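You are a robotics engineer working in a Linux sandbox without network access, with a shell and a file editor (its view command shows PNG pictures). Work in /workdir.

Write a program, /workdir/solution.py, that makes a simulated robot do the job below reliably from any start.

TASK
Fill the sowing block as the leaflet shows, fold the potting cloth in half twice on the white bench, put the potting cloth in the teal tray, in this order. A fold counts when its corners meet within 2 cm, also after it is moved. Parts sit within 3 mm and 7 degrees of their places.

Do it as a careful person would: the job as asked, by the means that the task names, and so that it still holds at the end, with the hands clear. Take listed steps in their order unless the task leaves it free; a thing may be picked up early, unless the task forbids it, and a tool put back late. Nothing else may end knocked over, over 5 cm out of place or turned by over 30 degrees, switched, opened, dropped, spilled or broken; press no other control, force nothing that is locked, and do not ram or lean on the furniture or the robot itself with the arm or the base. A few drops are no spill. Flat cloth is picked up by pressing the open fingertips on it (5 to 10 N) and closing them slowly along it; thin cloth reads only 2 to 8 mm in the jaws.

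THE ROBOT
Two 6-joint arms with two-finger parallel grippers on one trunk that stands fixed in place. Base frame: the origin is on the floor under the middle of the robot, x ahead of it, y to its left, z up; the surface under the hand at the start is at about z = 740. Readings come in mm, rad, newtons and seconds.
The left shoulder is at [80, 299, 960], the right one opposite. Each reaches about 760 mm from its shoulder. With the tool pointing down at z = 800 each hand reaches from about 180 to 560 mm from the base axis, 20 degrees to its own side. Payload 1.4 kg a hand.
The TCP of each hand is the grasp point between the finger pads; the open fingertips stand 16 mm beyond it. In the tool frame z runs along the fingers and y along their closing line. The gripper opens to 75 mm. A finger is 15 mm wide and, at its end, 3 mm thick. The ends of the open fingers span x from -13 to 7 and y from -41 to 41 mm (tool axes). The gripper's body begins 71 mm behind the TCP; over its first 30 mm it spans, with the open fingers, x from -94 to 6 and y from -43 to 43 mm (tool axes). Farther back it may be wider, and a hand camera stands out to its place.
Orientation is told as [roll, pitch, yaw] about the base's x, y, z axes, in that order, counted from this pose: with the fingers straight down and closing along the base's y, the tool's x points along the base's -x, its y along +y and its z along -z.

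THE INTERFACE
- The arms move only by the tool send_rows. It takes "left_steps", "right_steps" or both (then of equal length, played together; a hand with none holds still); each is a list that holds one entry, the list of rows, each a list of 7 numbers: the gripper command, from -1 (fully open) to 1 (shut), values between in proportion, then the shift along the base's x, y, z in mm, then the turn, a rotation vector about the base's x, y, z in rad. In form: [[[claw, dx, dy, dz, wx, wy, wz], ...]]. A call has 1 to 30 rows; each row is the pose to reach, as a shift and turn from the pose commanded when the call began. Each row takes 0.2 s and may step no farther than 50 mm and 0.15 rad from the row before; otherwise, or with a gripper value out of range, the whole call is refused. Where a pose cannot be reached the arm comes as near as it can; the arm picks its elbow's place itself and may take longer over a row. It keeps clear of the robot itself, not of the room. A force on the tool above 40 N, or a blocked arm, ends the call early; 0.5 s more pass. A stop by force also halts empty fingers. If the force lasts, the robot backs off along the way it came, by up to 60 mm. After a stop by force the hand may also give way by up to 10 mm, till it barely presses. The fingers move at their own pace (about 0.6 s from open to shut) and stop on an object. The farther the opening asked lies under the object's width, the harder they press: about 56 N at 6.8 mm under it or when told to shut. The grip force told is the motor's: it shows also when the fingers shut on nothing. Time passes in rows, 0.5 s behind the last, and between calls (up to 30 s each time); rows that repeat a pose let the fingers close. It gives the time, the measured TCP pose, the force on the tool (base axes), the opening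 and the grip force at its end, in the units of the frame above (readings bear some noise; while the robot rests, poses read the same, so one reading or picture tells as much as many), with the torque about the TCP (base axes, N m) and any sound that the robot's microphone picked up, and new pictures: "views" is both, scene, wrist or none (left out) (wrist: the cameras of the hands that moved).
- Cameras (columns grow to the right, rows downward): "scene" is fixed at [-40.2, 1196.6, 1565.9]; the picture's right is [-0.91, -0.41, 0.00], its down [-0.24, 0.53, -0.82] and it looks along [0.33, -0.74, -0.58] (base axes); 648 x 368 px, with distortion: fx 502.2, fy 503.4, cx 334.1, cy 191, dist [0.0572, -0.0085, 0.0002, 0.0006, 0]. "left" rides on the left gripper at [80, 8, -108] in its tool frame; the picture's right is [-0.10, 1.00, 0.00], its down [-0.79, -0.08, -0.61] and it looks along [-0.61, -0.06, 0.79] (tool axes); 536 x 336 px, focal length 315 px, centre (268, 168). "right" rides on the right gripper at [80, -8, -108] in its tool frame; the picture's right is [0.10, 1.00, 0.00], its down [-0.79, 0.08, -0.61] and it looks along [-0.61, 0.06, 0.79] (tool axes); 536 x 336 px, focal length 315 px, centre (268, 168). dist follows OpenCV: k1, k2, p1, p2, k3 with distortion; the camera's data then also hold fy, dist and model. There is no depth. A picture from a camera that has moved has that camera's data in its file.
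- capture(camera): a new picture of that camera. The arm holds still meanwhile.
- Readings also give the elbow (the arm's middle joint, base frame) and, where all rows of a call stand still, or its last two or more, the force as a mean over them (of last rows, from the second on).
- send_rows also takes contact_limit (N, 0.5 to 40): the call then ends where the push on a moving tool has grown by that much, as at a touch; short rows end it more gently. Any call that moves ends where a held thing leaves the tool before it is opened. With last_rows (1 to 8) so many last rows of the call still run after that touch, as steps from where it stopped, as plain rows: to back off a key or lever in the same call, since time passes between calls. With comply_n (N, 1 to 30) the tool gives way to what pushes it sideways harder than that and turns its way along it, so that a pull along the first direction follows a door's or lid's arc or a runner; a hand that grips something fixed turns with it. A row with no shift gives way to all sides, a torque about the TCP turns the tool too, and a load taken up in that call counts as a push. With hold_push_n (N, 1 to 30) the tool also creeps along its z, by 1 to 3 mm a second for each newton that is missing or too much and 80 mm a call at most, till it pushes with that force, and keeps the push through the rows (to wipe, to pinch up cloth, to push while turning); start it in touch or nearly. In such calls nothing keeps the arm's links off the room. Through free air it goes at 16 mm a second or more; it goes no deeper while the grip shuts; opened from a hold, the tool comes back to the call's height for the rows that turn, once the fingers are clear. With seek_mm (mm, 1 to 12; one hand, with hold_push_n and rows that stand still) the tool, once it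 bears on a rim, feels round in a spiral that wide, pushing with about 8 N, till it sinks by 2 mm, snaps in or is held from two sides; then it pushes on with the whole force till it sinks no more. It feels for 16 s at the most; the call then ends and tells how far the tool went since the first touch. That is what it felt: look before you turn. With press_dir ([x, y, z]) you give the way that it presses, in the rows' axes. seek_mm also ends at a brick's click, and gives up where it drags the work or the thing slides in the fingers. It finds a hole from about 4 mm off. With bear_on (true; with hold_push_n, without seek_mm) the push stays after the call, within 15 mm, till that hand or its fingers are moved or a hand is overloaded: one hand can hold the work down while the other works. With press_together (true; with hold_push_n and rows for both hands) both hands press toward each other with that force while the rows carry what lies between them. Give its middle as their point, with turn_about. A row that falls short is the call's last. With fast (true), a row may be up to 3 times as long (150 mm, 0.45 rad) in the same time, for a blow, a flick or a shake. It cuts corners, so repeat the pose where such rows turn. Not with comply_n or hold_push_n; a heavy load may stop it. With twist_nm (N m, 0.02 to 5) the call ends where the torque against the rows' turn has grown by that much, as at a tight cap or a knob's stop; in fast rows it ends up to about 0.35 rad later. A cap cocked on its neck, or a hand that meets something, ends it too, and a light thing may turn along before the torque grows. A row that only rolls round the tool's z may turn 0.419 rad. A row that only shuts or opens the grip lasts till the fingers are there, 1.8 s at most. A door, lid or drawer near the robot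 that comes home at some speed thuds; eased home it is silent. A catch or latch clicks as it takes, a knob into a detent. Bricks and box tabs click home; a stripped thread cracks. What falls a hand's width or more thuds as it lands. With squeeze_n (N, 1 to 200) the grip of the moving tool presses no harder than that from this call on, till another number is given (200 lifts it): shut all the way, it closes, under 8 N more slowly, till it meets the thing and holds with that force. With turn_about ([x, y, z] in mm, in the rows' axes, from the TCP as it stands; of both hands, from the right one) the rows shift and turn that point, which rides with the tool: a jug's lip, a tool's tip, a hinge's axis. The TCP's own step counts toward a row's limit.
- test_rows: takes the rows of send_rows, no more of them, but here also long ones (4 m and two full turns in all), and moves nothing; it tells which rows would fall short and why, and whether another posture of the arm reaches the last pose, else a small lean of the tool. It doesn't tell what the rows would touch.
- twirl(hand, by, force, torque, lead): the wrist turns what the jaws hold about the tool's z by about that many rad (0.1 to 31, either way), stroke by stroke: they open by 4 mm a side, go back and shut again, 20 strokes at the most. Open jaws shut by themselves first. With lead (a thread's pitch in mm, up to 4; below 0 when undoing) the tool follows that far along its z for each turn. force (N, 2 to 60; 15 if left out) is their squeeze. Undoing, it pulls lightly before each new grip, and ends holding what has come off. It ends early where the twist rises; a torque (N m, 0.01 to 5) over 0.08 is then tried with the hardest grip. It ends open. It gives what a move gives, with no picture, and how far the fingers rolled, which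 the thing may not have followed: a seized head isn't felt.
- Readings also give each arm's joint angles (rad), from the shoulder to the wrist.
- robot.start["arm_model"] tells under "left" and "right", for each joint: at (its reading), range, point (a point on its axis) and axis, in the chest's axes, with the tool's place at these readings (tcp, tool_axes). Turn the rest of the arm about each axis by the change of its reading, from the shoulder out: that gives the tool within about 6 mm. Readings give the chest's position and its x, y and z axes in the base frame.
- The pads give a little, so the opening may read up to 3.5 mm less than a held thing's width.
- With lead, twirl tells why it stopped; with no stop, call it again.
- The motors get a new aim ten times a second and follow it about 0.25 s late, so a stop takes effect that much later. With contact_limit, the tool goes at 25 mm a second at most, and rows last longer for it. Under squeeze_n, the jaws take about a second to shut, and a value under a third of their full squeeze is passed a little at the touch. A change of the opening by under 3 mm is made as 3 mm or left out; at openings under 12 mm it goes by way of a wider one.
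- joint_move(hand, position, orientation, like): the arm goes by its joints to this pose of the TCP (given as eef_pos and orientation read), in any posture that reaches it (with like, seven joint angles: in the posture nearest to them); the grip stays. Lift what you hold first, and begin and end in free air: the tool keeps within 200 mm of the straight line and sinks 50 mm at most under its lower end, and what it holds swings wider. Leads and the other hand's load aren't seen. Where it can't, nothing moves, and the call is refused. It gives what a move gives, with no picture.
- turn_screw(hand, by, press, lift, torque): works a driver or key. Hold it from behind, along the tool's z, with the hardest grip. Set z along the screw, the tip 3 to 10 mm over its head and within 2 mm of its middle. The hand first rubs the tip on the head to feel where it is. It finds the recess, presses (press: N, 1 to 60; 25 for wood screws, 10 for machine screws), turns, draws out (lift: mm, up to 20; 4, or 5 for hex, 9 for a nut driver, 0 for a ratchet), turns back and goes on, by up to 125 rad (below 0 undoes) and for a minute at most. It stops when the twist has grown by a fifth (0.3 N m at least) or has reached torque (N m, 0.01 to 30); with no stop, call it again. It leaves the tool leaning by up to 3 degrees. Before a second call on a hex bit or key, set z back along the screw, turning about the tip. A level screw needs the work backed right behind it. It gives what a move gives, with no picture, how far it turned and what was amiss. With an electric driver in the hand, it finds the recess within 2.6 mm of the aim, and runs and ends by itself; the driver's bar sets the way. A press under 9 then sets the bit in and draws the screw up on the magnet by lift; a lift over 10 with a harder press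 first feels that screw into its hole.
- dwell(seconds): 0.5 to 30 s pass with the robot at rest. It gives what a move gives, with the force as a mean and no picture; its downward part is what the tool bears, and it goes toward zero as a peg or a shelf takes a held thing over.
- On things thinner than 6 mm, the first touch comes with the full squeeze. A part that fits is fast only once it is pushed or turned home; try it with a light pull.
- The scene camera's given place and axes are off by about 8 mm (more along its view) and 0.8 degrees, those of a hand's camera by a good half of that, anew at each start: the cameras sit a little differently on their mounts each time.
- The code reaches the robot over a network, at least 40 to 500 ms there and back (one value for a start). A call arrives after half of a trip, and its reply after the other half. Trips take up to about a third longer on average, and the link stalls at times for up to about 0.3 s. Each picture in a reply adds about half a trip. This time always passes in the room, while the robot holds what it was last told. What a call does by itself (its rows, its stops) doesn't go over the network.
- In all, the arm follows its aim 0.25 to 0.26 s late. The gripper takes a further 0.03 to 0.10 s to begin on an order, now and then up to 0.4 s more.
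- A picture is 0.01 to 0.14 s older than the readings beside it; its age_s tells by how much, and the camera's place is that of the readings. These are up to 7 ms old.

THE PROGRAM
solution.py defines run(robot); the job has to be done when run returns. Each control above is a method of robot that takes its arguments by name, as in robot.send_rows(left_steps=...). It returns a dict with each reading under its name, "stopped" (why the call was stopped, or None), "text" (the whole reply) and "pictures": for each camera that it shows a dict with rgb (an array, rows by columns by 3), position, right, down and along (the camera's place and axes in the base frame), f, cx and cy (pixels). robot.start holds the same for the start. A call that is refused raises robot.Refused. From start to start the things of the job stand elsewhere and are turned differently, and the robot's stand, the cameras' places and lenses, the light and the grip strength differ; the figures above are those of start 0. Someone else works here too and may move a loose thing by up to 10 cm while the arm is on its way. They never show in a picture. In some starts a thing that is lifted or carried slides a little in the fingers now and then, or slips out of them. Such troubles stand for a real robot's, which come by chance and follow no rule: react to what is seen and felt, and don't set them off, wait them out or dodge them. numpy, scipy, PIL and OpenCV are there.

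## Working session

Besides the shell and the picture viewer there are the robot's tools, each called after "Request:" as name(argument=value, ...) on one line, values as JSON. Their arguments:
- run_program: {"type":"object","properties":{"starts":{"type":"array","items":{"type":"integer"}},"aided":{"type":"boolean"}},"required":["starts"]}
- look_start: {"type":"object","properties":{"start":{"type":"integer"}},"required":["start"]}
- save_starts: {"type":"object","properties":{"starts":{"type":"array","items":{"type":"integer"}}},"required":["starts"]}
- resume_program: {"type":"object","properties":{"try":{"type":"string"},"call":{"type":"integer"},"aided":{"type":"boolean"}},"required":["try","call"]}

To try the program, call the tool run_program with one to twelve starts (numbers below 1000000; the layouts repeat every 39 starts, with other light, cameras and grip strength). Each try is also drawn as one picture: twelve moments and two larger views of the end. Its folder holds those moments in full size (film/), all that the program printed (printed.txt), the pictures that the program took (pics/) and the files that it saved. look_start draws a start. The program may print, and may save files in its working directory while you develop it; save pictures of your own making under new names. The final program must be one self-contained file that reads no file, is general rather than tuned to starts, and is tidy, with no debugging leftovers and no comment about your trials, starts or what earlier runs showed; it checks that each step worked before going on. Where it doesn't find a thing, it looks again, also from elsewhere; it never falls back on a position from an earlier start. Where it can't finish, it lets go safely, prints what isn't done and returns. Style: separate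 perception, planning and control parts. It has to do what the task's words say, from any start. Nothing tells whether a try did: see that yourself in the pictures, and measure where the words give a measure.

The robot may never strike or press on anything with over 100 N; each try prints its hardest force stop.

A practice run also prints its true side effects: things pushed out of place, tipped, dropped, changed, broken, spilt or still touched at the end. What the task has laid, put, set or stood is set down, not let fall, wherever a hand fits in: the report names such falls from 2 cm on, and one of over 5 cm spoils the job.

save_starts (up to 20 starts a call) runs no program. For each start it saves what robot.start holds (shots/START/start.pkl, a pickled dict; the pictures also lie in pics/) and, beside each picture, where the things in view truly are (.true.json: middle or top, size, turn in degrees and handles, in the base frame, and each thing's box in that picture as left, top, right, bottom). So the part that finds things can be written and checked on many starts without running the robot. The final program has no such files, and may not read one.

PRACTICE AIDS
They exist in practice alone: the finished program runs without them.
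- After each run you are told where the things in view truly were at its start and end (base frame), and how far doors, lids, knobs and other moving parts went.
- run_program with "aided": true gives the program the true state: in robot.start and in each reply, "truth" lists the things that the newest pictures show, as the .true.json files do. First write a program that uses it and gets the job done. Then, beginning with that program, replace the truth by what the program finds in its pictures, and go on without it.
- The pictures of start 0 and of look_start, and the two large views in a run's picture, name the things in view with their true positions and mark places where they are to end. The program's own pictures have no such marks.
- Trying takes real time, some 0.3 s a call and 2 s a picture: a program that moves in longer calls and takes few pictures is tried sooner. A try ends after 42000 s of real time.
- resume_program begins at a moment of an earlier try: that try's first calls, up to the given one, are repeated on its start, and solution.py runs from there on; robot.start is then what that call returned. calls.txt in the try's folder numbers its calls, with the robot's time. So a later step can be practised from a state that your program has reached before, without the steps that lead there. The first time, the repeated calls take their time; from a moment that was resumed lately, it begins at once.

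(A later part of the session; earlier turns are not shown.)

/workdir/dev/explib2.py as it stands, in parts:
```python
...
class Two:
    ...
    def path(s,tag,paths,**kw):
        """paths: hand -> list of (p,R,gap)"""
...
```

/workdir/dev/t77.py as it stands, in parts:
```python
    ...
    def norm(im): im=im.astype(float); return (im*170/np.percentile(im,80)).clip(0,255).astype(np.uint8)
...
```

Request:
run_program(starts=[1036,1037,1038,1039,1040,1041,1042,1043,1044,1045,1046,1047], aided=false)

```text
start 1036: the program ran to its end; ended at 1273 s after 611 calls; force stops 0; side effects: none; picture: runs/153_start1036/film.png
truly, at the start (base frame, mm): sowing block middle [524.0, 335.0, 754.0], turned -103.0 degrees; red seed tube middle [318.0, 181.0, 769.0], turned 82.0 degrees; yellow seed tube middle [335.0, 387.0, 769.0], turned -125.0 degrees; blue seed tube middle [379.0, 241.0, 769.0], turned 100.0 degrees; green seed tube middle [250.0, 411.0, 769.0], turned 127.0 degrees; purple seed tube middle [373.0, 514.0, 769.0], turned -48.0 degrees; soil tamper middle [398.0, 427.0, 775.0], turned 16.0 degrees; dust blower middle [292.0, 258.0, 782.0], turned -63.0 degrees; leaf brush middle [320.0, 441.0, 781.0], turned -5.0 degrees; dropper bottle middle [215.0, 329.0, 780.0], turned 140.0 degrees; seedling dibber middle [395.0, 348.0, 784.0], turned 174.0 degrees; potting cloth middle [404.0, -34.0, 741.0], its own corners [[218.0, 123.0, 742.0], [238.0, -200.0, 741.0], [581.0, -185.0, 741.0], [561.0, 138.0, 741.0]], 100% lying open; white bench top [498.0, 0.0, 740.0], turned -90.0 degrees; teal tray top [417.0, -391.0, 744.0], turned -106.0 degrees; black point tile middle [201.0, 906.0, 766.0], turned -90.0 degrees
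truly, at the end (base frame, mm): sowing block middle [525.0, 335.0, 754.0], turned -103.0 degrees; red seed tube middle [578.0, 428.0, 779.0], turned 160.0 degrees; yellow seed tube middle [566.0, 377.0, 779.0], turned -43.0 degrees; blue seed tube middle [555.0, 328.0, 779.0], turned 114.0 degrees; green seed tube middle [542.0, 279.0, 779.0], turned 104.0 degrees; purple seed tube middle [531.0, 228.0, 779.0], turned -90.0 degrees; soil tamper middle [519.0, 442.0, 785.0], turned 12.0 degrees; dust blower middle [508.0, 391.0, 792.0], turned 10.0 degrees; leaf brush middle [496.0, 341.0, 791.0], turned 42.0 degrees; dropper bottle middle [484.0, 292.0, 790.0], turned 179.0 degrees; seedling dibber middle [472.0, 242.0, 794.0], turned 159.0 degrees; potting cloth middle [414.0, -391.0, 749.0], its own corners [[351.0, -304.0, 758.0], [345.0, -311.0, 745.0], [344.0, -305.0, 747.0], [351.0, -295.0, 749.0]], 26% lying open; white bench top [498.0, 0.0, 740.0], turned -90.0 degrees; teal tray top [417.0, -391.0, 744.0], turned -106.0 degrees; teal tray middle [417.0, -391.0, 752.0], turned -106.0 degrees; black point tile middle [201.0, 906.0, 766.0], turned -90.0 degrees
Done: the block is filled, and the cloth lies in the tray, folded twice.

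start 1037: the program ran to its end; ended at 1070 s after 645 calls; force stops 0; side effects: none; picture: runs/153_start1037/film.png
truly, at the start (base frame, mm): sowing block middle [634.0, 317.0, 754.0], turned -136.0 degrees; red seed tube middle [496.0, 102.0, 769.0], turned 103.0 degrees; yellow seed tube middle [463.0, 477.0, 769.0], turned 175.0 degrees; blue seed tube middle [446.0, 114.0, 769.0], turned -31.0 degrees; green seed tube middle [361.0, 245.0, 769.0], turned -168.0 degrees; purple seed tube middle [336.0, 317.0, 769.0], turned -143.0 degrees; soil tamper middle [465.0, 384.0, 775.0], turned 179.0 degrees; dust blower middle [400.0, 183.0, 782.0], turned -84.0 degrees; leaf brush middle [358.0, 111.0, 781.0], turned 102.0 degrees; dropper bottle middle [421.0, 236.0, 780.0], turned -96.0 degrees; seedling dibber middle [405.0, 337.0, 784.0], turned 12.0 degrees; potting cloth middle [574.0, -100.0, 741.0], its own corners [[385.0, 53.0, 742.0], [412.0, -270.0, 741.0], [754.0, -247.0, 741.0], [727.0, 76.0, 741.0]], 100% lying open; white bench top [648.0, -50.0, 740.0], turned -90.0 degrees; teal tray top [640.0, -448.0, 744.0], turned -96.0 degrees
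truly, at the end (base frame, mm): sowing block middle [634.0, 317.0, 754.0], turned -136.0 degrees; red seed tube middle [728.0, 366.0, 779.0], turned 94.0 degrees; yellow seed tube middle [692.0, 331.0, 779.0], turned 164.0 degrees; purple seed tube middle [582.0, 224.0, 779.0], turned -155.0 degrees; soil tamper middle [687.0, 409.0, 785.0], turned -123.0 degrees; potting cloth middle [637.0, -439.0, 749.0], its own corners [[570.0, -352.0, 759.0], [575.0, -353.0, 745.0], [576.0, -346.0, 747.0], [577.0, -347.0, 753.0]], 27% lying open; white bench top [648.0, -50.0, 740.0], turned -90.0 degrees; teal tray top [640.0, -448.0, 744.0], turned -96.0 degrees; teal tray middle [640.0, -448.0, 752.0], turned -96.0 degrees
Done: the block is filled, and the cloth lies in the tray, folded twice.

start 1038: the program ran to its end; ended at 1253 s after 632 calls; force stops 0; side effects: none; picture: runs/153_start1038/film.png
truly, at the start (base frame, mm): sowing block middle [531.0, 337.0, 754.0], turned 89.0 degrees; red seed tube middle [292.0, 436.0, 769.0], turned -5.0 degrees; yellow seed tube middle [302.0, 247.0, 769.0], turned 6.0 degrees; blue seed tube middle [244.0, 325.0, 769.0], turned 100.0 degrees; green seed tube middle [263.0, 201.0, 769.0], turned 68.0 degrees; purple seed tube middle [203.0, 183.0, 769.0], turned 146.0 degrees; soil tamper middle [293.0, 506.0, 775.0], turned 29.0 degrees; dust blower middle [425.0, 269.0, 782.0], turned 150.0 degrees; leaf brush middle [318.0, 153.0, 781.0], turned -35.0 degrees; dropper bottle middle [373.0, 473.0, 780.0], turned -4.0 degrees; seedling dibber middle [408.0, 413.0, 784.0], turned 153.0 degrees; potting cloth middle [425.0, -42.0, 741.0], its own corners [[247.0, 124.0, 742.0], [252.0,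 -200.0, 741.0], [595.0, -201.0, 741.0], [590.0, 123.0, 741.0]], 100% lying open; white bench top [498.0, 0.0, 740.0], turned -90.0 degrees; teal tray middle [399.0, -340.0, 752.0], turned -90.0 degrees
truly, at the end (base frame, mm): sowing block middle [531.0, 337.0, 754.0], turned 89.0 degrees; red seed tube middle [499.0, 235.0, 779.0], turned -74.0 degrees; seedling dibber middle [562.0, 438.0, 794.0], turned 150.0 degrees; potting cloth middle [394.0, -344.0, 749.0], its own corners [[303.0, -275.0, 757.0], [309.0, -278.0, 745.0], [309.0, -275.0, 747.0], [317.0, -266.0, 749.0]], 27% lying open; white bench top [498.0, 0.0, 740.0], turned -90.0 degrees; teal tray top [399.0, -340.0, 744.0], turned -90.0 degrees; teal tray middle [399.0, -340.0, 752.0], turned -90.0 degrees
Done: the block is filled, and the cloth lies in the tray, folded twice.

start 1039: the program ran to its end; ended at 1402 s after 687 calls; force stops 0; side effects: none; picture: runs/153_start1039/film.png
truly, at the start (base frame, mm): sowing block middle [549.0, 258.0, 754.0], turned -95.0 degrees; red seed tube middle [414.0, 220.0, 769.0], turned 160.0 degrees; yellow seed tube middle [340.0, 160.0, 769.0], turned -169.0 degrees; blue seed tube middle [234.0, 140.0, 769.0], turned -175.0 degrees; green seed tube middle [315.0, 351.0, 769.0], turned -44.0 degrees; purple seed tube middle [436.0, 353.0, 769.0], turned 176.0 degrees; soil tamper middle [378.0, 347.0, 775.0], turned -42.0 degrees; dust blower middle [493.0, 487.0, 782.0], turned -101.0 degrees; leaf brush middle [234.0, 203.0, 781.0], turned -132.0 degrees; dropper bottle middle [348.0, 209.0, 780.0], turned 173.0 degrees; seedling dibber middle [294.0, 126.0, 784.0], turned -138.0 degrees; potting cloth middle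 [478.0, -99.0, 741.0], its own corners [[302.0, 69.0, 742.0], [303.0, -255.0, 741.0], [646.0, -260.0, 741.0], [644.0, 64.0, 741.0]], 100% lying open; white bench top [548.0, -50.0, 740.0], turned -90.0 degrees; teal tray top [503.0, -412.0, 744.0], turned -76.0 degrees
truly, at the end (base frame, mm): sowing block middle [549.0, 257.0, 754.0], turned -95.0 degrees; red seed tube middle [588.0, 357.0, 779.0], turned -154.0 degrees; yellow seed tube middle [584.0, 306.0, 779.0], turned -82.0 degrees; blue seed tube middle [580.0, 255.0, 779.0], turned -87.0 degrees; green seed tube middle [575.0, 203.0, 779.0], turned -126.0 degrees; purple seed tube middle [571.0, 153.0, 779.0], turned 152.0 degrees; soil tamper middle [527.0, 362.0, 785.0], turned -28.0 degrees; dust blower middle [525.0, 310.0, 792.0], turned -122.0 degrees; leaf brush middle [520.0, 261.0, 791.0], turned -158.0 degrees; dropper bottle middle [516.0, 209.0, 790.0], turned 100.0 degrees; seedling dibber middle [510.0, 159.0, 794.0], turned -119.0 degrees; potting cloth middle [505.0, -412.0, 749.0], its own corners [[401.0, -360.0, 759.0], [411.0, -365.0, 745.0], [409.0, -362.0, 747.0], [410.0, -356.0, 757.0]], 27% lying open; white bench top [548.0, -50.0, 740.0], turned -90.0 degrees; teal tray top [503.0, -412.0, 744.0], turned -76.0 degrees; teal tray middle [503.0, -412.0, 752.0], turned -76.0 degrees
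Done: the block is filled, and the cloth lies in the tray, folded twice.

start 1040: the program ran to its end; ended at 1384 s after 851 calls; force stops 0; side effects: none; picture: runs/153_start1040/film.png
truly, at the start (base frame, mm): sowing block middle [670.0, 392.0, 754.0], turned -77.0 degrees; red seed tube middle [422.0, 353.0, 769.0], turned 99.0 degrees; yellow seed tube middle [535.0, 335.0, 769.0], turned -48.0 degrees; blue seed tube middle [477.0, 586.0, 769.0], turned 129.0 degrees; green seed tube middle [358.0, 495.0, 769.0], turned -179.0 degrees; purple seed tube middle [336.0, 143.0, 769.0], turned -19.0 degrees; soil tamper middle [442.0, 436.0, 775.0], turned -124.0 degrees; dust blower middle [525.0, 467.0, 782.0], turned -64.0 degrees; leaf brush middle [401.0, 277.0, 781.0], turned 61.0 degrees; dropper bottle middle [413.0, 550.0, 780.0], turned 178.0 degrees; seedling dibber middle [473.0, 296.0, 784.0], turned -129.0 degrees; potting cloth middle [560.0, 10.0, 741.0], its own corners [[373.0, 165.0, 742.0], [396.0, -158.0, 741.0], [739.0, -139.0, 741.0], [715.0, 184.0, 741.0]], 100% lying open; white bench top [648.0, 50.0, 740.0], turned -90.0 degrees; teal tray top [475.0, -295.0, 744.0], turned -91.0 degrees; teal tray middle [475.0, -295.0, 752.0], turned -91.0 degrees
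truly, at the end (base frame, mm): sowing block middle [670.0, 392.0, 754.0], turned -77.0 degrees; red seed tube middle [677.0, 498.0, 779.0], turned 98.0 degrees; yellow seed tube middle [689.0, 448.0, 779.0], turned -9.0 degrees; blue seed tube middle [699.0, 399.0, 779.0], turned 123.0 degrees; green seed tube middle [711.0, 350.0, 779.0], turned 153.0 degrees; purple seed tube middle [721.0, 299.0, 779.0], turned 31.0 degrees; soil tamper middle [617.0, 485.0, 785.0], turned -115.0 degrees; dust blower middle [629.0, 435.0, 792.0], turned -70.0 degrees; leaf brush middle [640.0, 385.0, 791.0], turned 83.0 degrees; dropper bottle middle [653.0, 335.0, 790.0], turned 147.0 degrees; seedling dibber middle [664.0, 286.0, 794.0], turned -128.0 degrees; potting cloth middle [477.0, -298.0, 749.0], its own corners [[401.0, -223.0, 756.0], [400.0, -212.0, 745.0], [398.0, -212.0, 747.0], [411.0, -218.0, 749.0]], 27% lying open; white bench top [648.0, 50.0, 740.0], turned -90.0 degrees; teal tray top [475.0, -295.0, 744.0], turned -91.0 degrees; teal tray middle [475.0, -295.0, 752.0], turned -91.0 degrees
Done: the block is filled, and the cloth lies in the tray, folded twice.

start 1041: the program ran to its end; ended at 1057 s after 617 calls; force stops 0; side effects: none; picture: runs/153_start1041/film.png
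truly, at the start (base frame, mm): sowing block middle [557.0, 412.0, 754.0], turned 93.0 degrees; red seed tube middle [377.0, 284.0, 769.0], turned -89.0 degrees; yellow seed tube middle [403.0, 365.0, 769.0], turned 11.0 degrees; blue seed tube middle [375.0, 538.0, 769.0], turned -178.0 degrees; green seed tube middle [289.0, 324.0, 769.0], turned 100.0 degrees; purple seed tube middle [571.0, 218.0, 769.0], turned -6.0 degrees; soil tamper middle [444.0, 559.0, 775.0], turned 8.0 degrees; dust blower middle [279.0, 478.0, 782.0], turned -90.0 degrees; leaf brush middle [443.0, 290.0, 781.0], turned -110.0 degrees; dropper bottle middle [368.0, 417.0, 780.0], turned -166.0 degrees; seedling dibber middle [308.0, 231.0, 784.0], turned -82.0 degrees; potting cloth middle [402.0, 34.0, 741.0], its own corners [[220.0, 195.0, 742.0], [233.0, -128.0, 741.0], [576.0, -120.0, 741.0], [562.0, 203.0, 741.0]], 100% lying open; white bench top [548.0, 50.0, 740.0], turned -90.0 degrees; teal tray top [436.0, -298.0, 744.0], turned -105.0 degrees; teal tray middle [436.0, -298.0, 752.0], turned -105.0 degrees
truly, at the end (base frame, mm): sowing block middle [557.0, 412.0, 754.0], turned 93.0 degrees; blue seed tube middle [527.0, 410.0, 779.0], turned 159.0 degrees; green seed tube middle [526.0, 461.0, 779.0], turned 134.0 degrees; purple seed tube middle [522.0, 511.0, 779.0], turned 29.0 degrees; leaf brush middle [588.0, 414.0, 791.0], turned -45.0 degrees; dropper bottle middle [584.0, 465.0, 790.0], turned -169.0 degrees; seedling dibber middle [581.0, 515.0, 794.0], turned -14.0 degrees; potting cloth middle [432.0, -300.0, 749.0], its own corners [[369.0, -206.0, 758.0], [371.0, -213.0, 745.0], [372.0, -206.0, 747.0], [378.0, -202.0, 750.0]], 27% lying open; white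 bench top [548.0, 50.0, 740.0], turned -90.0 degrees; teal tray top [436.0, -298.0, 744.0], turned -105.0 degrees; teal tray middle [436.0, -298.0, 752.0], turned -105.0 degrees
Done: the block is filled, and the cloth lies in the tray, folded twice.

start 1042: the program ran to its end; ended at 1058 s after 629 calls; force stops 0; side effects: none; picture: runs/153_start1042/film.png
truly, at the start (base frame, mm): sowing block middle [558.0, 395.0, 754.0], turned -99.0 degrees; red seed tube middle [422.0, 480.0, 769.0], turned -165.0 degrees; yellow seed tube middle [397.0, 392.0, 769.0], turned -137.0 degrees; blue seed tube middle [281.0, 444.0, 769.0], turned 47.0 degrees; green seed tube middle [349.0, 450.0, 769.0], turned -18.0 degrees; purple seed tube middle [248.0, 369.0, 769.0], turned 97.0 degrees; soil tamper middle [422.0, 552.0, 775.0], turned -42.0 degrees; dust blower middle [350.0, 511.0, 782.0], turned -52.0 degrees; leaf brush middle [282.0, 235.0, 781.0], turned -146.0 degrees; dropper bottle middle [413.0, 306.0, 780.0], turned -49.0 degrees; seedling dibber middle [295.0, 314.0, 784.0], turned -9.0 degrees; potting cloth middle [457.0, 26.0, 741.0], its own corners [[272.0, 184.0, 742.0], [291.0, -139.0, 741.0], [633.0, -126.0, 741.0], [614.0, 197.0, 741.0]], 100% lying open; white bench top [548.0, 50.0, 740.0], turned -90.0 degrees; teal tray top [482.0, -310.0, 744.0], turned -113.0 degrees
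truly, at the end (base frame, mm): sowing block middle [558.0, 395.0, 754.0], turned -99.0 degrees; red seed tube middle [604.0, 491.0, 779.0], turned -152.0 degrees; yellow seed tube middle [596.0, 441.0, 779.0], turned -117.0 degrees; blue seed tube middle [588.0, 391.0, 779.0], turned -17.0 degrees; green seed tube middle [579.0, 341.0, 779.0], turned 9.0 degrees; soil tamper middle [543.0, 501.0, 785.0], turned -54.0 degrees; dust blower middle [535.0, 449.0, 792.0], turned -70.0 degrees; leaf brush middle [529.0, 399.0, 791.0], turned -29.0 degrees; potting cloth middle [473.0, -314.0, 749.0], its own corners [[414.0, -214.0, 758.0], [423.0, -222.0, 745.0], [423.0, -217.0, 747.0], [425.0, -215.0, 757.0]], 27% lying open; white bench top [548.0, 50.0, 740.0], turned -90.0 degrees; teal tray top [482.0, -310.0, 744.0], turned -113.0 degrees; teal tray middle [482.0, -310.0, 752.0], turned -113.0 degrees
Done: the block is filled, and the cloth lies in the tray, folded twice.

start 1043: the program ran to its end; ended at 1384 s after 772 calls; force stops 0; side effects: none; picture: runs/153_start1043/film.png
truly, at the start (base frame, mm): sowing block middle [637.0, 342.0, 754.0], turned 97.0 degrees; red seed tube middle [397.0, 334.0, 769.0], turned -167.0 degrees; yellow seed tube middle [481.0, 250.0, 769.0], turned -12.0 degrees; blue seed tube middle [505.0, 405.0, 769.0], turned -85.0 degrees; green seed tube middle [359.0, 245.0, 769.0], turned 8.0 degrees; purple seed tube middle [490.0, 174.0, 769.0], turned 57.0 degrees; soil tamper middle [513.0, 461.0, 775.0], turned -177.0 degrees; dust blower middle [489.0, 547.0, 782.0], turned -145.0 degrees; leaf brush middle [295.0, 200.0, 781.0], turned -11.0 degrees; dropper bottle middle [313.0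, 475.0, 780.0], turned 128.0 degrees; seedling dibber middle [335.0, 401.0, 784.0], turned -1.0 degrees; potting cloth middle [460.0, -25.0, 741.0], its own corners [[270.0, 127.0, 742.0], [299.0, -195.0, 741.0], [641.0, -171.0, 741.0], [612.0, 151.0, 741.0]], 100% lying open; white bench top [598.0, 0.0, 740.0], turned -90.0 degrees; teal tray top [571.0, -371.0, 744.0], turned -63.0 degrees
truly, at the end (base frame, mm): sowing block middle [635.0, 341.0, 754.0], turned 98.0 degrees; red seed tube middle [620.0, 236.0, 779.0], turned -158.0 degrees; yellow seed tube middle [613.0, 287.0, 779.0], turned 5.0 degrees; blue seed tube middle [606.0, 337.0, 779.0], turned -163.0 degrees; green seed tube middle [599.0, 388.0, 779.0], turned 28.0 degrees; purple seed tube middle [592.0, 438.0, 779.0], turned 90.0 degrees; soil tamper middle [678.0, 244.0, 785.0], turned 150.0 degrees; dust blower middle [671.0, 295.0, 792.0], turned 167.0 degrees; leaf brush middle [664.0, 346.0, 791.0], turned 56.0 degrees; dropper bottle middle [657.0, 396.0, 790.0], turned 83.0 degrees; seedling dibber middle [650.0, 446.0, 794.0], turned -9.0 degrees; potting cloth middle [579.0, -381.0, 749.0], its own corners [[476.0, -353.0, 759.0], [479.0, -347.0, 745.0], [477.0, -338.0, 746.0], [475.0, -336.0, 753.0]], 27% lying open; teal tray top [571.0, -371.0, 744.0], turned -63.0 degrees; teal tray middle [571.0, -371.0, 752.0], turned -63.0 degrees
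Done: the block is filled, and the cloth lies in the tray, folded twice.

start 1044: the program ran to its end; ended at 705 s after 449 calls; force stops 0; side effects: none; picture: runs/153_start1044/film.png
truly, at the start (base frame, mm): sowing block middle [552.0, 238.0, 754.0], turned -86.0 degrees; red seed tube middle [283.0, 139.0, 769.0], turned -175.0 degrees; yellow seed tube middle [307.0, 356.0, 769.0], turned -33.0 degrees; blue seed tube middle [349.0, 302.0, 769.0], turned -23.0 degrees; green seed tube middle [221.0, 277.0, 769.0], turned -140.0 degrees; purple seed tube middle [436.0, 447.0, 769.0], turned 103.0 degrees; soil tamper middle [375.0, 125.0, 775.0], turned -121.0 degrees; dust blower middle [440.0, 375.0, 782.0], turned -112.0 degrees; leaf brush middle [372.0, 508.0, 781.0], turned -68.0 degrees; dropper bottle middle [287.0, 218.0, 780.0], turned -93.0 degrees; seedling dibber middle [404.0, 199.0, 784.0], turned 92.0 degrees; potting cloth middle [474.0, -86.0, 741.0], its own corners [[271.0, 48.0, 742.0], [330.0, -271.0, 741.0], [667.0, -215.0, 741.0], [609.0, 104.0, 741.0]], 100% lying open; white bench top [548.0, -50.0, 740.0], turned -90.0 degrees; teal tray top [526.0, -365.0, 744.0], turned -91.0 degrees
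truly, at the end (base frame, mm): sowing block middle [552.0, 238.0, 754.0], turned -86.0 degrees; yellow seed tube middle [579.0, 290.0, 779.0], turned -37.0 degrees; blue seed tube middle [583.0, 239.0, 779.0], turned -30.0 degrees; green seed tube middle [585.0, 189.0, 779.0], turned -65.0 degrees; purple seed tube middle [590.0, 138.0, 779.0], turned 65.0 degrees; dust blower middle [518.0, 287.0, 792.0], turned -125.0 degrees; leaf brush middle [523.0, 236.0, 791.0], turned 170.0 degrees; dropper bottle middle [525.0, 184.0, 790.0], turned -107.0 degrees; seedling dibber middle [528.0, 134.0, 794.0], turned 88.0 degrees; potting cloth middle [474.0, -67.0, 741.0], its own corners [[282.0, 83.0, 741.0], [332.0, -235.0, 741.0], [652.0, -213.0, 741.0], [621.0, 108.0, 741.0]], 100% lying open; white bench top [548.0, -50.0, 740.0], turned -90.0 degrees; teal tray top [518.0, -345.0, 744.0], turned -95.0 degrees; teal tray middle [518.0, -345.0, 752.0], turned -95.0 degrees; black point tile middle [251.0, 856.0, 766.0], turned -90.0 degrees
Stopped: the cloth is caught at the tray. Not done: fold the cloth in half; fold it in half again; put the cloth in the teal tray; leave it folded there.

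start 1045: the program ran to its end; ended at 1335 s after 746 calls; force stops 0; side effects: none; picture: runs/153_start1045/film.png
truly, at the start (base frame, mm): sowing block middle [596.0, 343.0, 754.0], turned 101.0 degrees; red seed tube middle [472.0, 524.0, 769.0], turned 47.0 degrees; yellow seed tube middle [306.0, 419.0, 769.0], turned -1.0 degrees; blue seed tube middle [308.0, 194.0, 769.0], turned -108.0 degrees; green seed tube middle [474.0, 291.0, 769.0], turned -165.0 degrees; purple seed tube middle [376.0, 411.0, 769.0], turned -29.0 degrees; soil tamper middle [438.0, 395.0, 775.0], turned 122.0 degrees; dust blower middle [404.0, 498.0, 782.0], turned 6.0 degrees; leaf brush middle [399.0, 334.0, 781.0], turned 62.0 degrees; dropper bottle middle [406.0, 238.0, 780.0], turned -133.0 degrees; seedling dibber middle [347.0, 274.0, 784.0], turned -96.0 degrees; potting cloth middle [504.0, -36.0, 741.0], its own corners [[322.0, 125.0, 742.0], [335.0, -198.0, 741.0], [677.0, -191.0, 741.0], [664.0, 132.0, 741.0]], 100% lying open; white bench top [598.0, 0.0, 740.0], turned -90.0 degrees; teal tray top [477.0, -388.0, 744.0], turned -67.0 degrees
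truly, at the end (base frame, mm): sowing block middle [596.0, 343.0, 754.0], turned 101.0 degrees; blue seed tube middle [567.0, 338.0, 779.0], turned -80.0 degrees; green seed tube middle [556.0, 387.0, 779.0], turned -153.0 degrees; purple seed tube middle [548.0, 438.0, 779.0], turned -2.0 degrees; soil tamper middle [645.0, 249.0, 785.0], turned 56.0 degrees; dropper bottle middle [617.0, 399.0, 790.0], turned -103.0 degrees; seedling dibber middle [606.0, 449.0, 794.0], turned -66.0 degrees; potting cloth middle [488.0, -394.0, 749.0], its own corners [[387.0, -345.0, 759.0], [391.0, -349.0, 745.0], [390.0, -347.0, 747.0], [395.0, -335.0, 757.0]], 27% lying open; white bench top [598.0, 0.0, 740.0], turned -90.0 degrees; teal tray top [477.0, -388.0, 744.0], turned -67.0 degrees; teal tray middle [477.0, -388.0, 752.0], turned -67.0 degrees; black point tile middle [301.0, 906.0, 766.0], turned -90.0 degrees
Done: the block is filled, and the cloth lies in the tray, folded twice.

start 1046: the program ran to its end; ended at 1061 s after 644 calls; force stops 0; side effects: none; picture: runs/153_start1046/film.png
truly, at the start (base frame, mm): sowing block middle [576.0, 399.0, 754.0], turned -86.0 degrees; red seed tube middle [435.0, 478.0, 769.0], turned 51.0 degrees; yellow seed tube middle [441.0, 312.0, 769.0], turned -67.0 degrees; blue seed tube middle [466.0, 382.0, 769.0], turned -130.0 degrees; green seed tube middle [589.0, 213.0, 769.0], turned -178.0 degrees; purple seed tube middle [359.0, 183.0, 769.0], turned 157.0 degrees; soil tamper middle [312.0, 345.0, 775.0], turned -56.0 degrees; dust blower middle [350.0, 254.0, 782.0], turned -99.0 degrees; leaf brush middle [474.0, 194.0, 781.0], turned 16.0 degrees; dropper bottle middle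 [364.0, 441.0, 780.0], turned -143.0 degrees; seedling dibber middle [312.0, 403.0, 784.0], turned -117.0 degrees; potting cloth middle [510.0, -30.0, 741.0], its own corners [[328.0, 131.0, 742.0], [341.0, -192.0, 741.0], [683.0, -185.0, 741.0], [670.0, 138.0, 741.0]], 100% lying open; white bench top [598.0, 0.0, 740.0], turned -90.0 degrees; teal tray top [563.0, -353.0, 744.0], turned -95.0 degrees
truly, at the end (base frame, mm): sowing block middle [576.0, 399.0, 754.0], turned -85.0 degrees; red seed tube middle [598.0, 504.0, 779.0], turned 97.0 degrees; yellow seed tube middle [602.0, 453.0, 779.0], turned -13.0 degrees; blue seed tube middle [607.0, 402.0, 779.0], turned -131.0 degrees; green seed tube middle [611.0, 350.0, 779.0], turned -163.0 degrees; purple seed tube middle [615.0, 300.0, 779.0], turned 178.0 degrees; soil tamper middle [538.0, 499.0, 785.0], turned -52.0 degrees; dust blower middle [542.0, 448.0, 792.0], turned -73.0 degrees; leaf brush middle [547.0, 396.0, 791.0], turned 111.0 degrees; dropper bottle middle [551.0, 346.0, 790.0], turned -93.0 degrees; seedling dibber middle [554.0, 295.0, 794.0], turned -149.0 degrees; potting cloth middle [556.0, -357.0, 749.0], its own corners [[475.0, -277.0, 758.0], [483.0, -282.0, 745.0], [481.0, -276.0, 747.0], [482.0, -276.0, 757.0]], 27% lying open; white bench top [598.0, 0.0, 740.0], turned -90.0 degrees; teal tray top [563.0, -353.0, 744.0], turned -95.0 degrees; teal tray middle [563.0, -353.0, 752.0], turned -95.0 degrees
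Done: the block is filled, and the cloth lies in the tray, folded twice.

start 1047: the program ran to its end; ended at 1138 s after 626 calls; force stops 0; side effects: none; picture: runs/153_start1047/film.png
truly, at the start (base frame, mm): sowing block middle [576.0, 253.0, 754.0], turned -86.0 degrees; red seed tube middle [324.0, 252.0, 769.0], turned -116.0 degrees; yellow seed tube middle [380.0, 285.0, 769.0], turned -172.0 degrees; blue seed tube middle [505.0, 445.0, 769.0], turned 38.0 degrees; green seed tube middle [308.0, 136.0, 769.0], turned -43.0 degrees; purple seed tube middle [375.0, 171.0, 769.0], turned -159.0 degrees; soil tamper middle [225.0, 285.0, 775.0], turned 83.0 degrees; dust blower middle [436.0, 163.0, 782.0], turned -144.0 degrees; leaf brush middle [348.0, 477.0, 781.0], turned -149.0 degrees; dropper bottle middle [447.0, 285.0, 780.0], turned 69.0 degrees; seedling dibber middle [282.0, 446.0, 784.0], turned -59.0 degrees; potting cloth middle [468.0, -97.0, 741.0], its own corners [[287.0, 65.0, 742.0], [298.0, -258.0, 741.0], [641.0, -253.0, 741.0], [630.0, 71.0, 741.0]], 100% lying open; white bench top [548.0, -50.0, 740.0], turned -90.0 degrees; teal tray top [389.0, -402.0, 744.0], turned -95.0 degrees
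truly, at the end (base frame, mm): sowing block middle [576.0, 253.0, 754.0], turned -86.0 degrees; red seed tube middle [600.0, 356.0, 779.0], turned -89.0 degrees; yellow seed tube middle [604.0, 305.0, 779.0], turned -168.0 degrees; blue seed tube middle [607.0, 255.0, 779.0], turned 15.0 degrees; green seed tube middle [610.0, 204.0, 779.0], turned 1.0 degrees; purple seed tube middle [614.0, 153.0, 779.0], turned -151.0 degrees; leaf brush middle [546.0, 251.0, 791.0], turned 113.0 degrees; dropper bottle middle [550.0, 199.0, 790.0], turned 0.0 degrees; seedling dibber middle [552.0, 149.0, 794.0], turned 174.0 degrees; potting cloth middle [383.0, -399.0, 750.0], its own corners [[302.0, -329.0, 760.0], [306.0, -328.0, 745.0], [304.0, -322.0, 747.0], [311.0, -311.0, 753.0]], 27% lying open; white bench top [548.0, -50.0, 740.0], turned -90.0 degrees; teal tray top [389.0, -402.0, 744.0], turned -95.0 degrees; teal tray middle [389.0, -402.0, 752.0], turned -95.0 degrees
Done: the block is filled, and the cloth lies in the tray, folded twice.
```

```bash
cd /workdir; cat > dev/cd.py <<'EOF'
import numpy as np,itertools
def show(C):
    for k,c in C.items():
        c=np.array(c,float); d=np.linalg.norm(c[:,None]-c,axis=2); f=np.linalg.norm((c[:,None]-c)[...,:2],axis=2)
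        print(k,'3D',d.max().round(1),'2D',f.max().round(1),' '.join(f'{i}{j}:{d[i,j]:.0f}' for i,j in itertools.combinations(range(4),2)))
EOF
cd dev; python3 - <<'EOF'
import sys; sys.path.insert(0,'.')
from cd import show
show({1036:[[351,-304,758],[345,-311,745],[344,-305,747],[351,-295,749]],
1037:[[570,-352,759],[575,-353,745],[576,-346,747],[577,-347,753]],
1038:[[303,-275,757],[309,-278,745],[309,-275,747],[317,-266,749]],
1039:[[401,-360,759],[411,-365,745],[409,-362,747],[410,-356,757]],
1040:[[401,-223,756],[400,-212,745],[398,-212,747],[411,-218,749]],
1041:[[369,-206,758],[371,-213,745],[372,-206,747],[378,-202,750]],
1042:[[414,-214,758],[423,-222,745],[423,-217,747],[425,-215,757]],
1043:[[476,-353,759],[479,-347,745],[477,-338,746],[475,-336,753]],
1045:[[387,-345,759],[391,-349,745],[390,-347,747],[395,-335,757]],
1046:[[475,-277,758],[483,-282,745],[481,-276,747],[482,-276,757]],
1047:[[302,-329,760],[306,-328,745],[304,-322,747],[311,-311,753]]})
EOF
python3 blk.py 153 1037:634:317:-136 1038:531:337:89 1041:557:412:93 1042:558:395:-99 1045:596:343:101 1047:576:253:-86
```

```text
1036 3D 17.5 2D 17.1 01:16 02:13 03:13 12:6 13:18 23:12
1037 3D 14.9 2D 8.6 01:15 02:15 03:10 12:7 13:10 23:6
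1038 3D 18.5 2D 16.6 01:14 02:12 03:18 12:4 13:15 23:12
1039 3D 17.9 2D 11.2 01:18 02:15 03:10 12:4 13:15 23:12
1040 3D 15.6 2D 14.3 01:16 02:15 03:13 12:3 13:13 23:14
1041 3D 14.9 2D 13.0 01:15 02:11 03:13 12:7 13:14 23:8
1042 3D 17.7 2D 12.0 01:18 02:15 03:11 12:5 13:14 23:10
1043 3D 19.9 2D 17.0 01:16 02:20 03:18 12:9 13:14 23:8
1045 3D 18.9 2D 14.6 01:15 02:13 03:13 12:3 13:19 23:16
1046 3D 16.1 2D 9.4 01:16 02:13 03:7 12:7 13:13 23:10
1047 3D 21.3 2D 20.1 01:16 02:15 03:21 12:7 13:19 23:14
```

View /workdir/view/a.png

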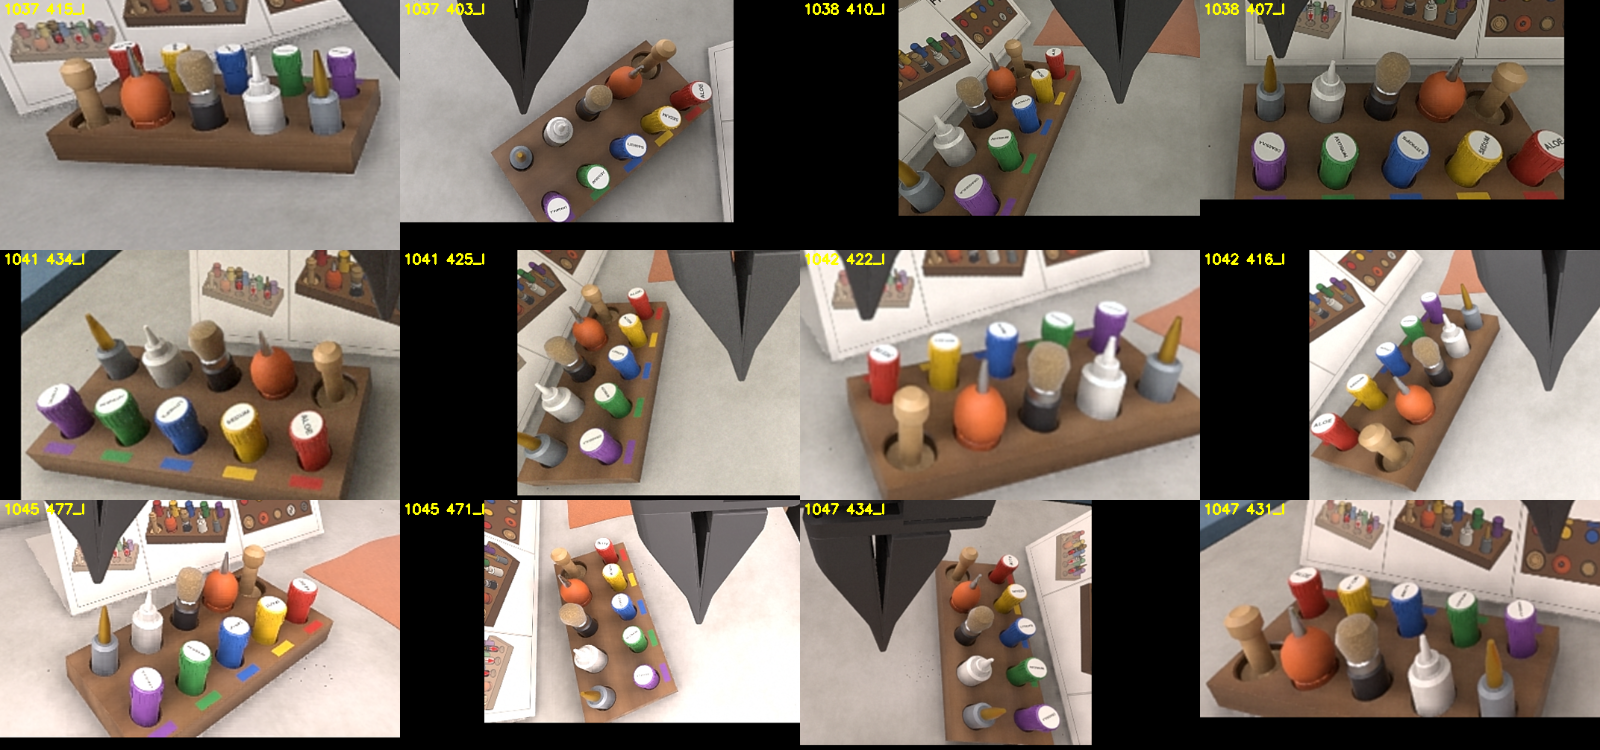

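```bash
cd /workdir; cat dev/pv.py; ls runs/153_start1047/pics | grep png | tail -32 | tr '\n' ' '
```

```text
"""pv.py RUN_N pic ... : the program's own pictures in a grid"""
from common import *; import sys,glob
run=sys.argv[1].replace('_','_start'); ims=[]
for n in sys.argv[2:]:
    f=glob.glob(f'/workdir/runs/{run}/pics/{int(n):03d}_*.png')[0]
    ims.append(label(cv2.resize(cv2.imread(f)[...,::-1].copy(),(536,336)),n))
save('a.png',grid(ims,3))
541_right.png 544_right.png 547_right.png 554_left.png 556_right.png 562_left.png 569_left.png 576_left.png 579_right.png 582_left.png 584_right.png 594_right.png 597_right.png 600_right.png 603_right.png 606_right.png 610_right.png 614_right.png 625_right.png 628_right.png 631_right.png 635_right.png 638_right.png 641_right.png 645_right.png 657_right.png 660_right.png 664_right.png 667_right.png 670_right.png 673_right.png 677_right.png 
```

```bash
cd /workdir/dev; PYTHONPATH=.:$PYTHONPATH python3 pv.py 153_1047 569 576 582 594 597 600 614 625 628 664 667 670
```

```text
(no output)
```

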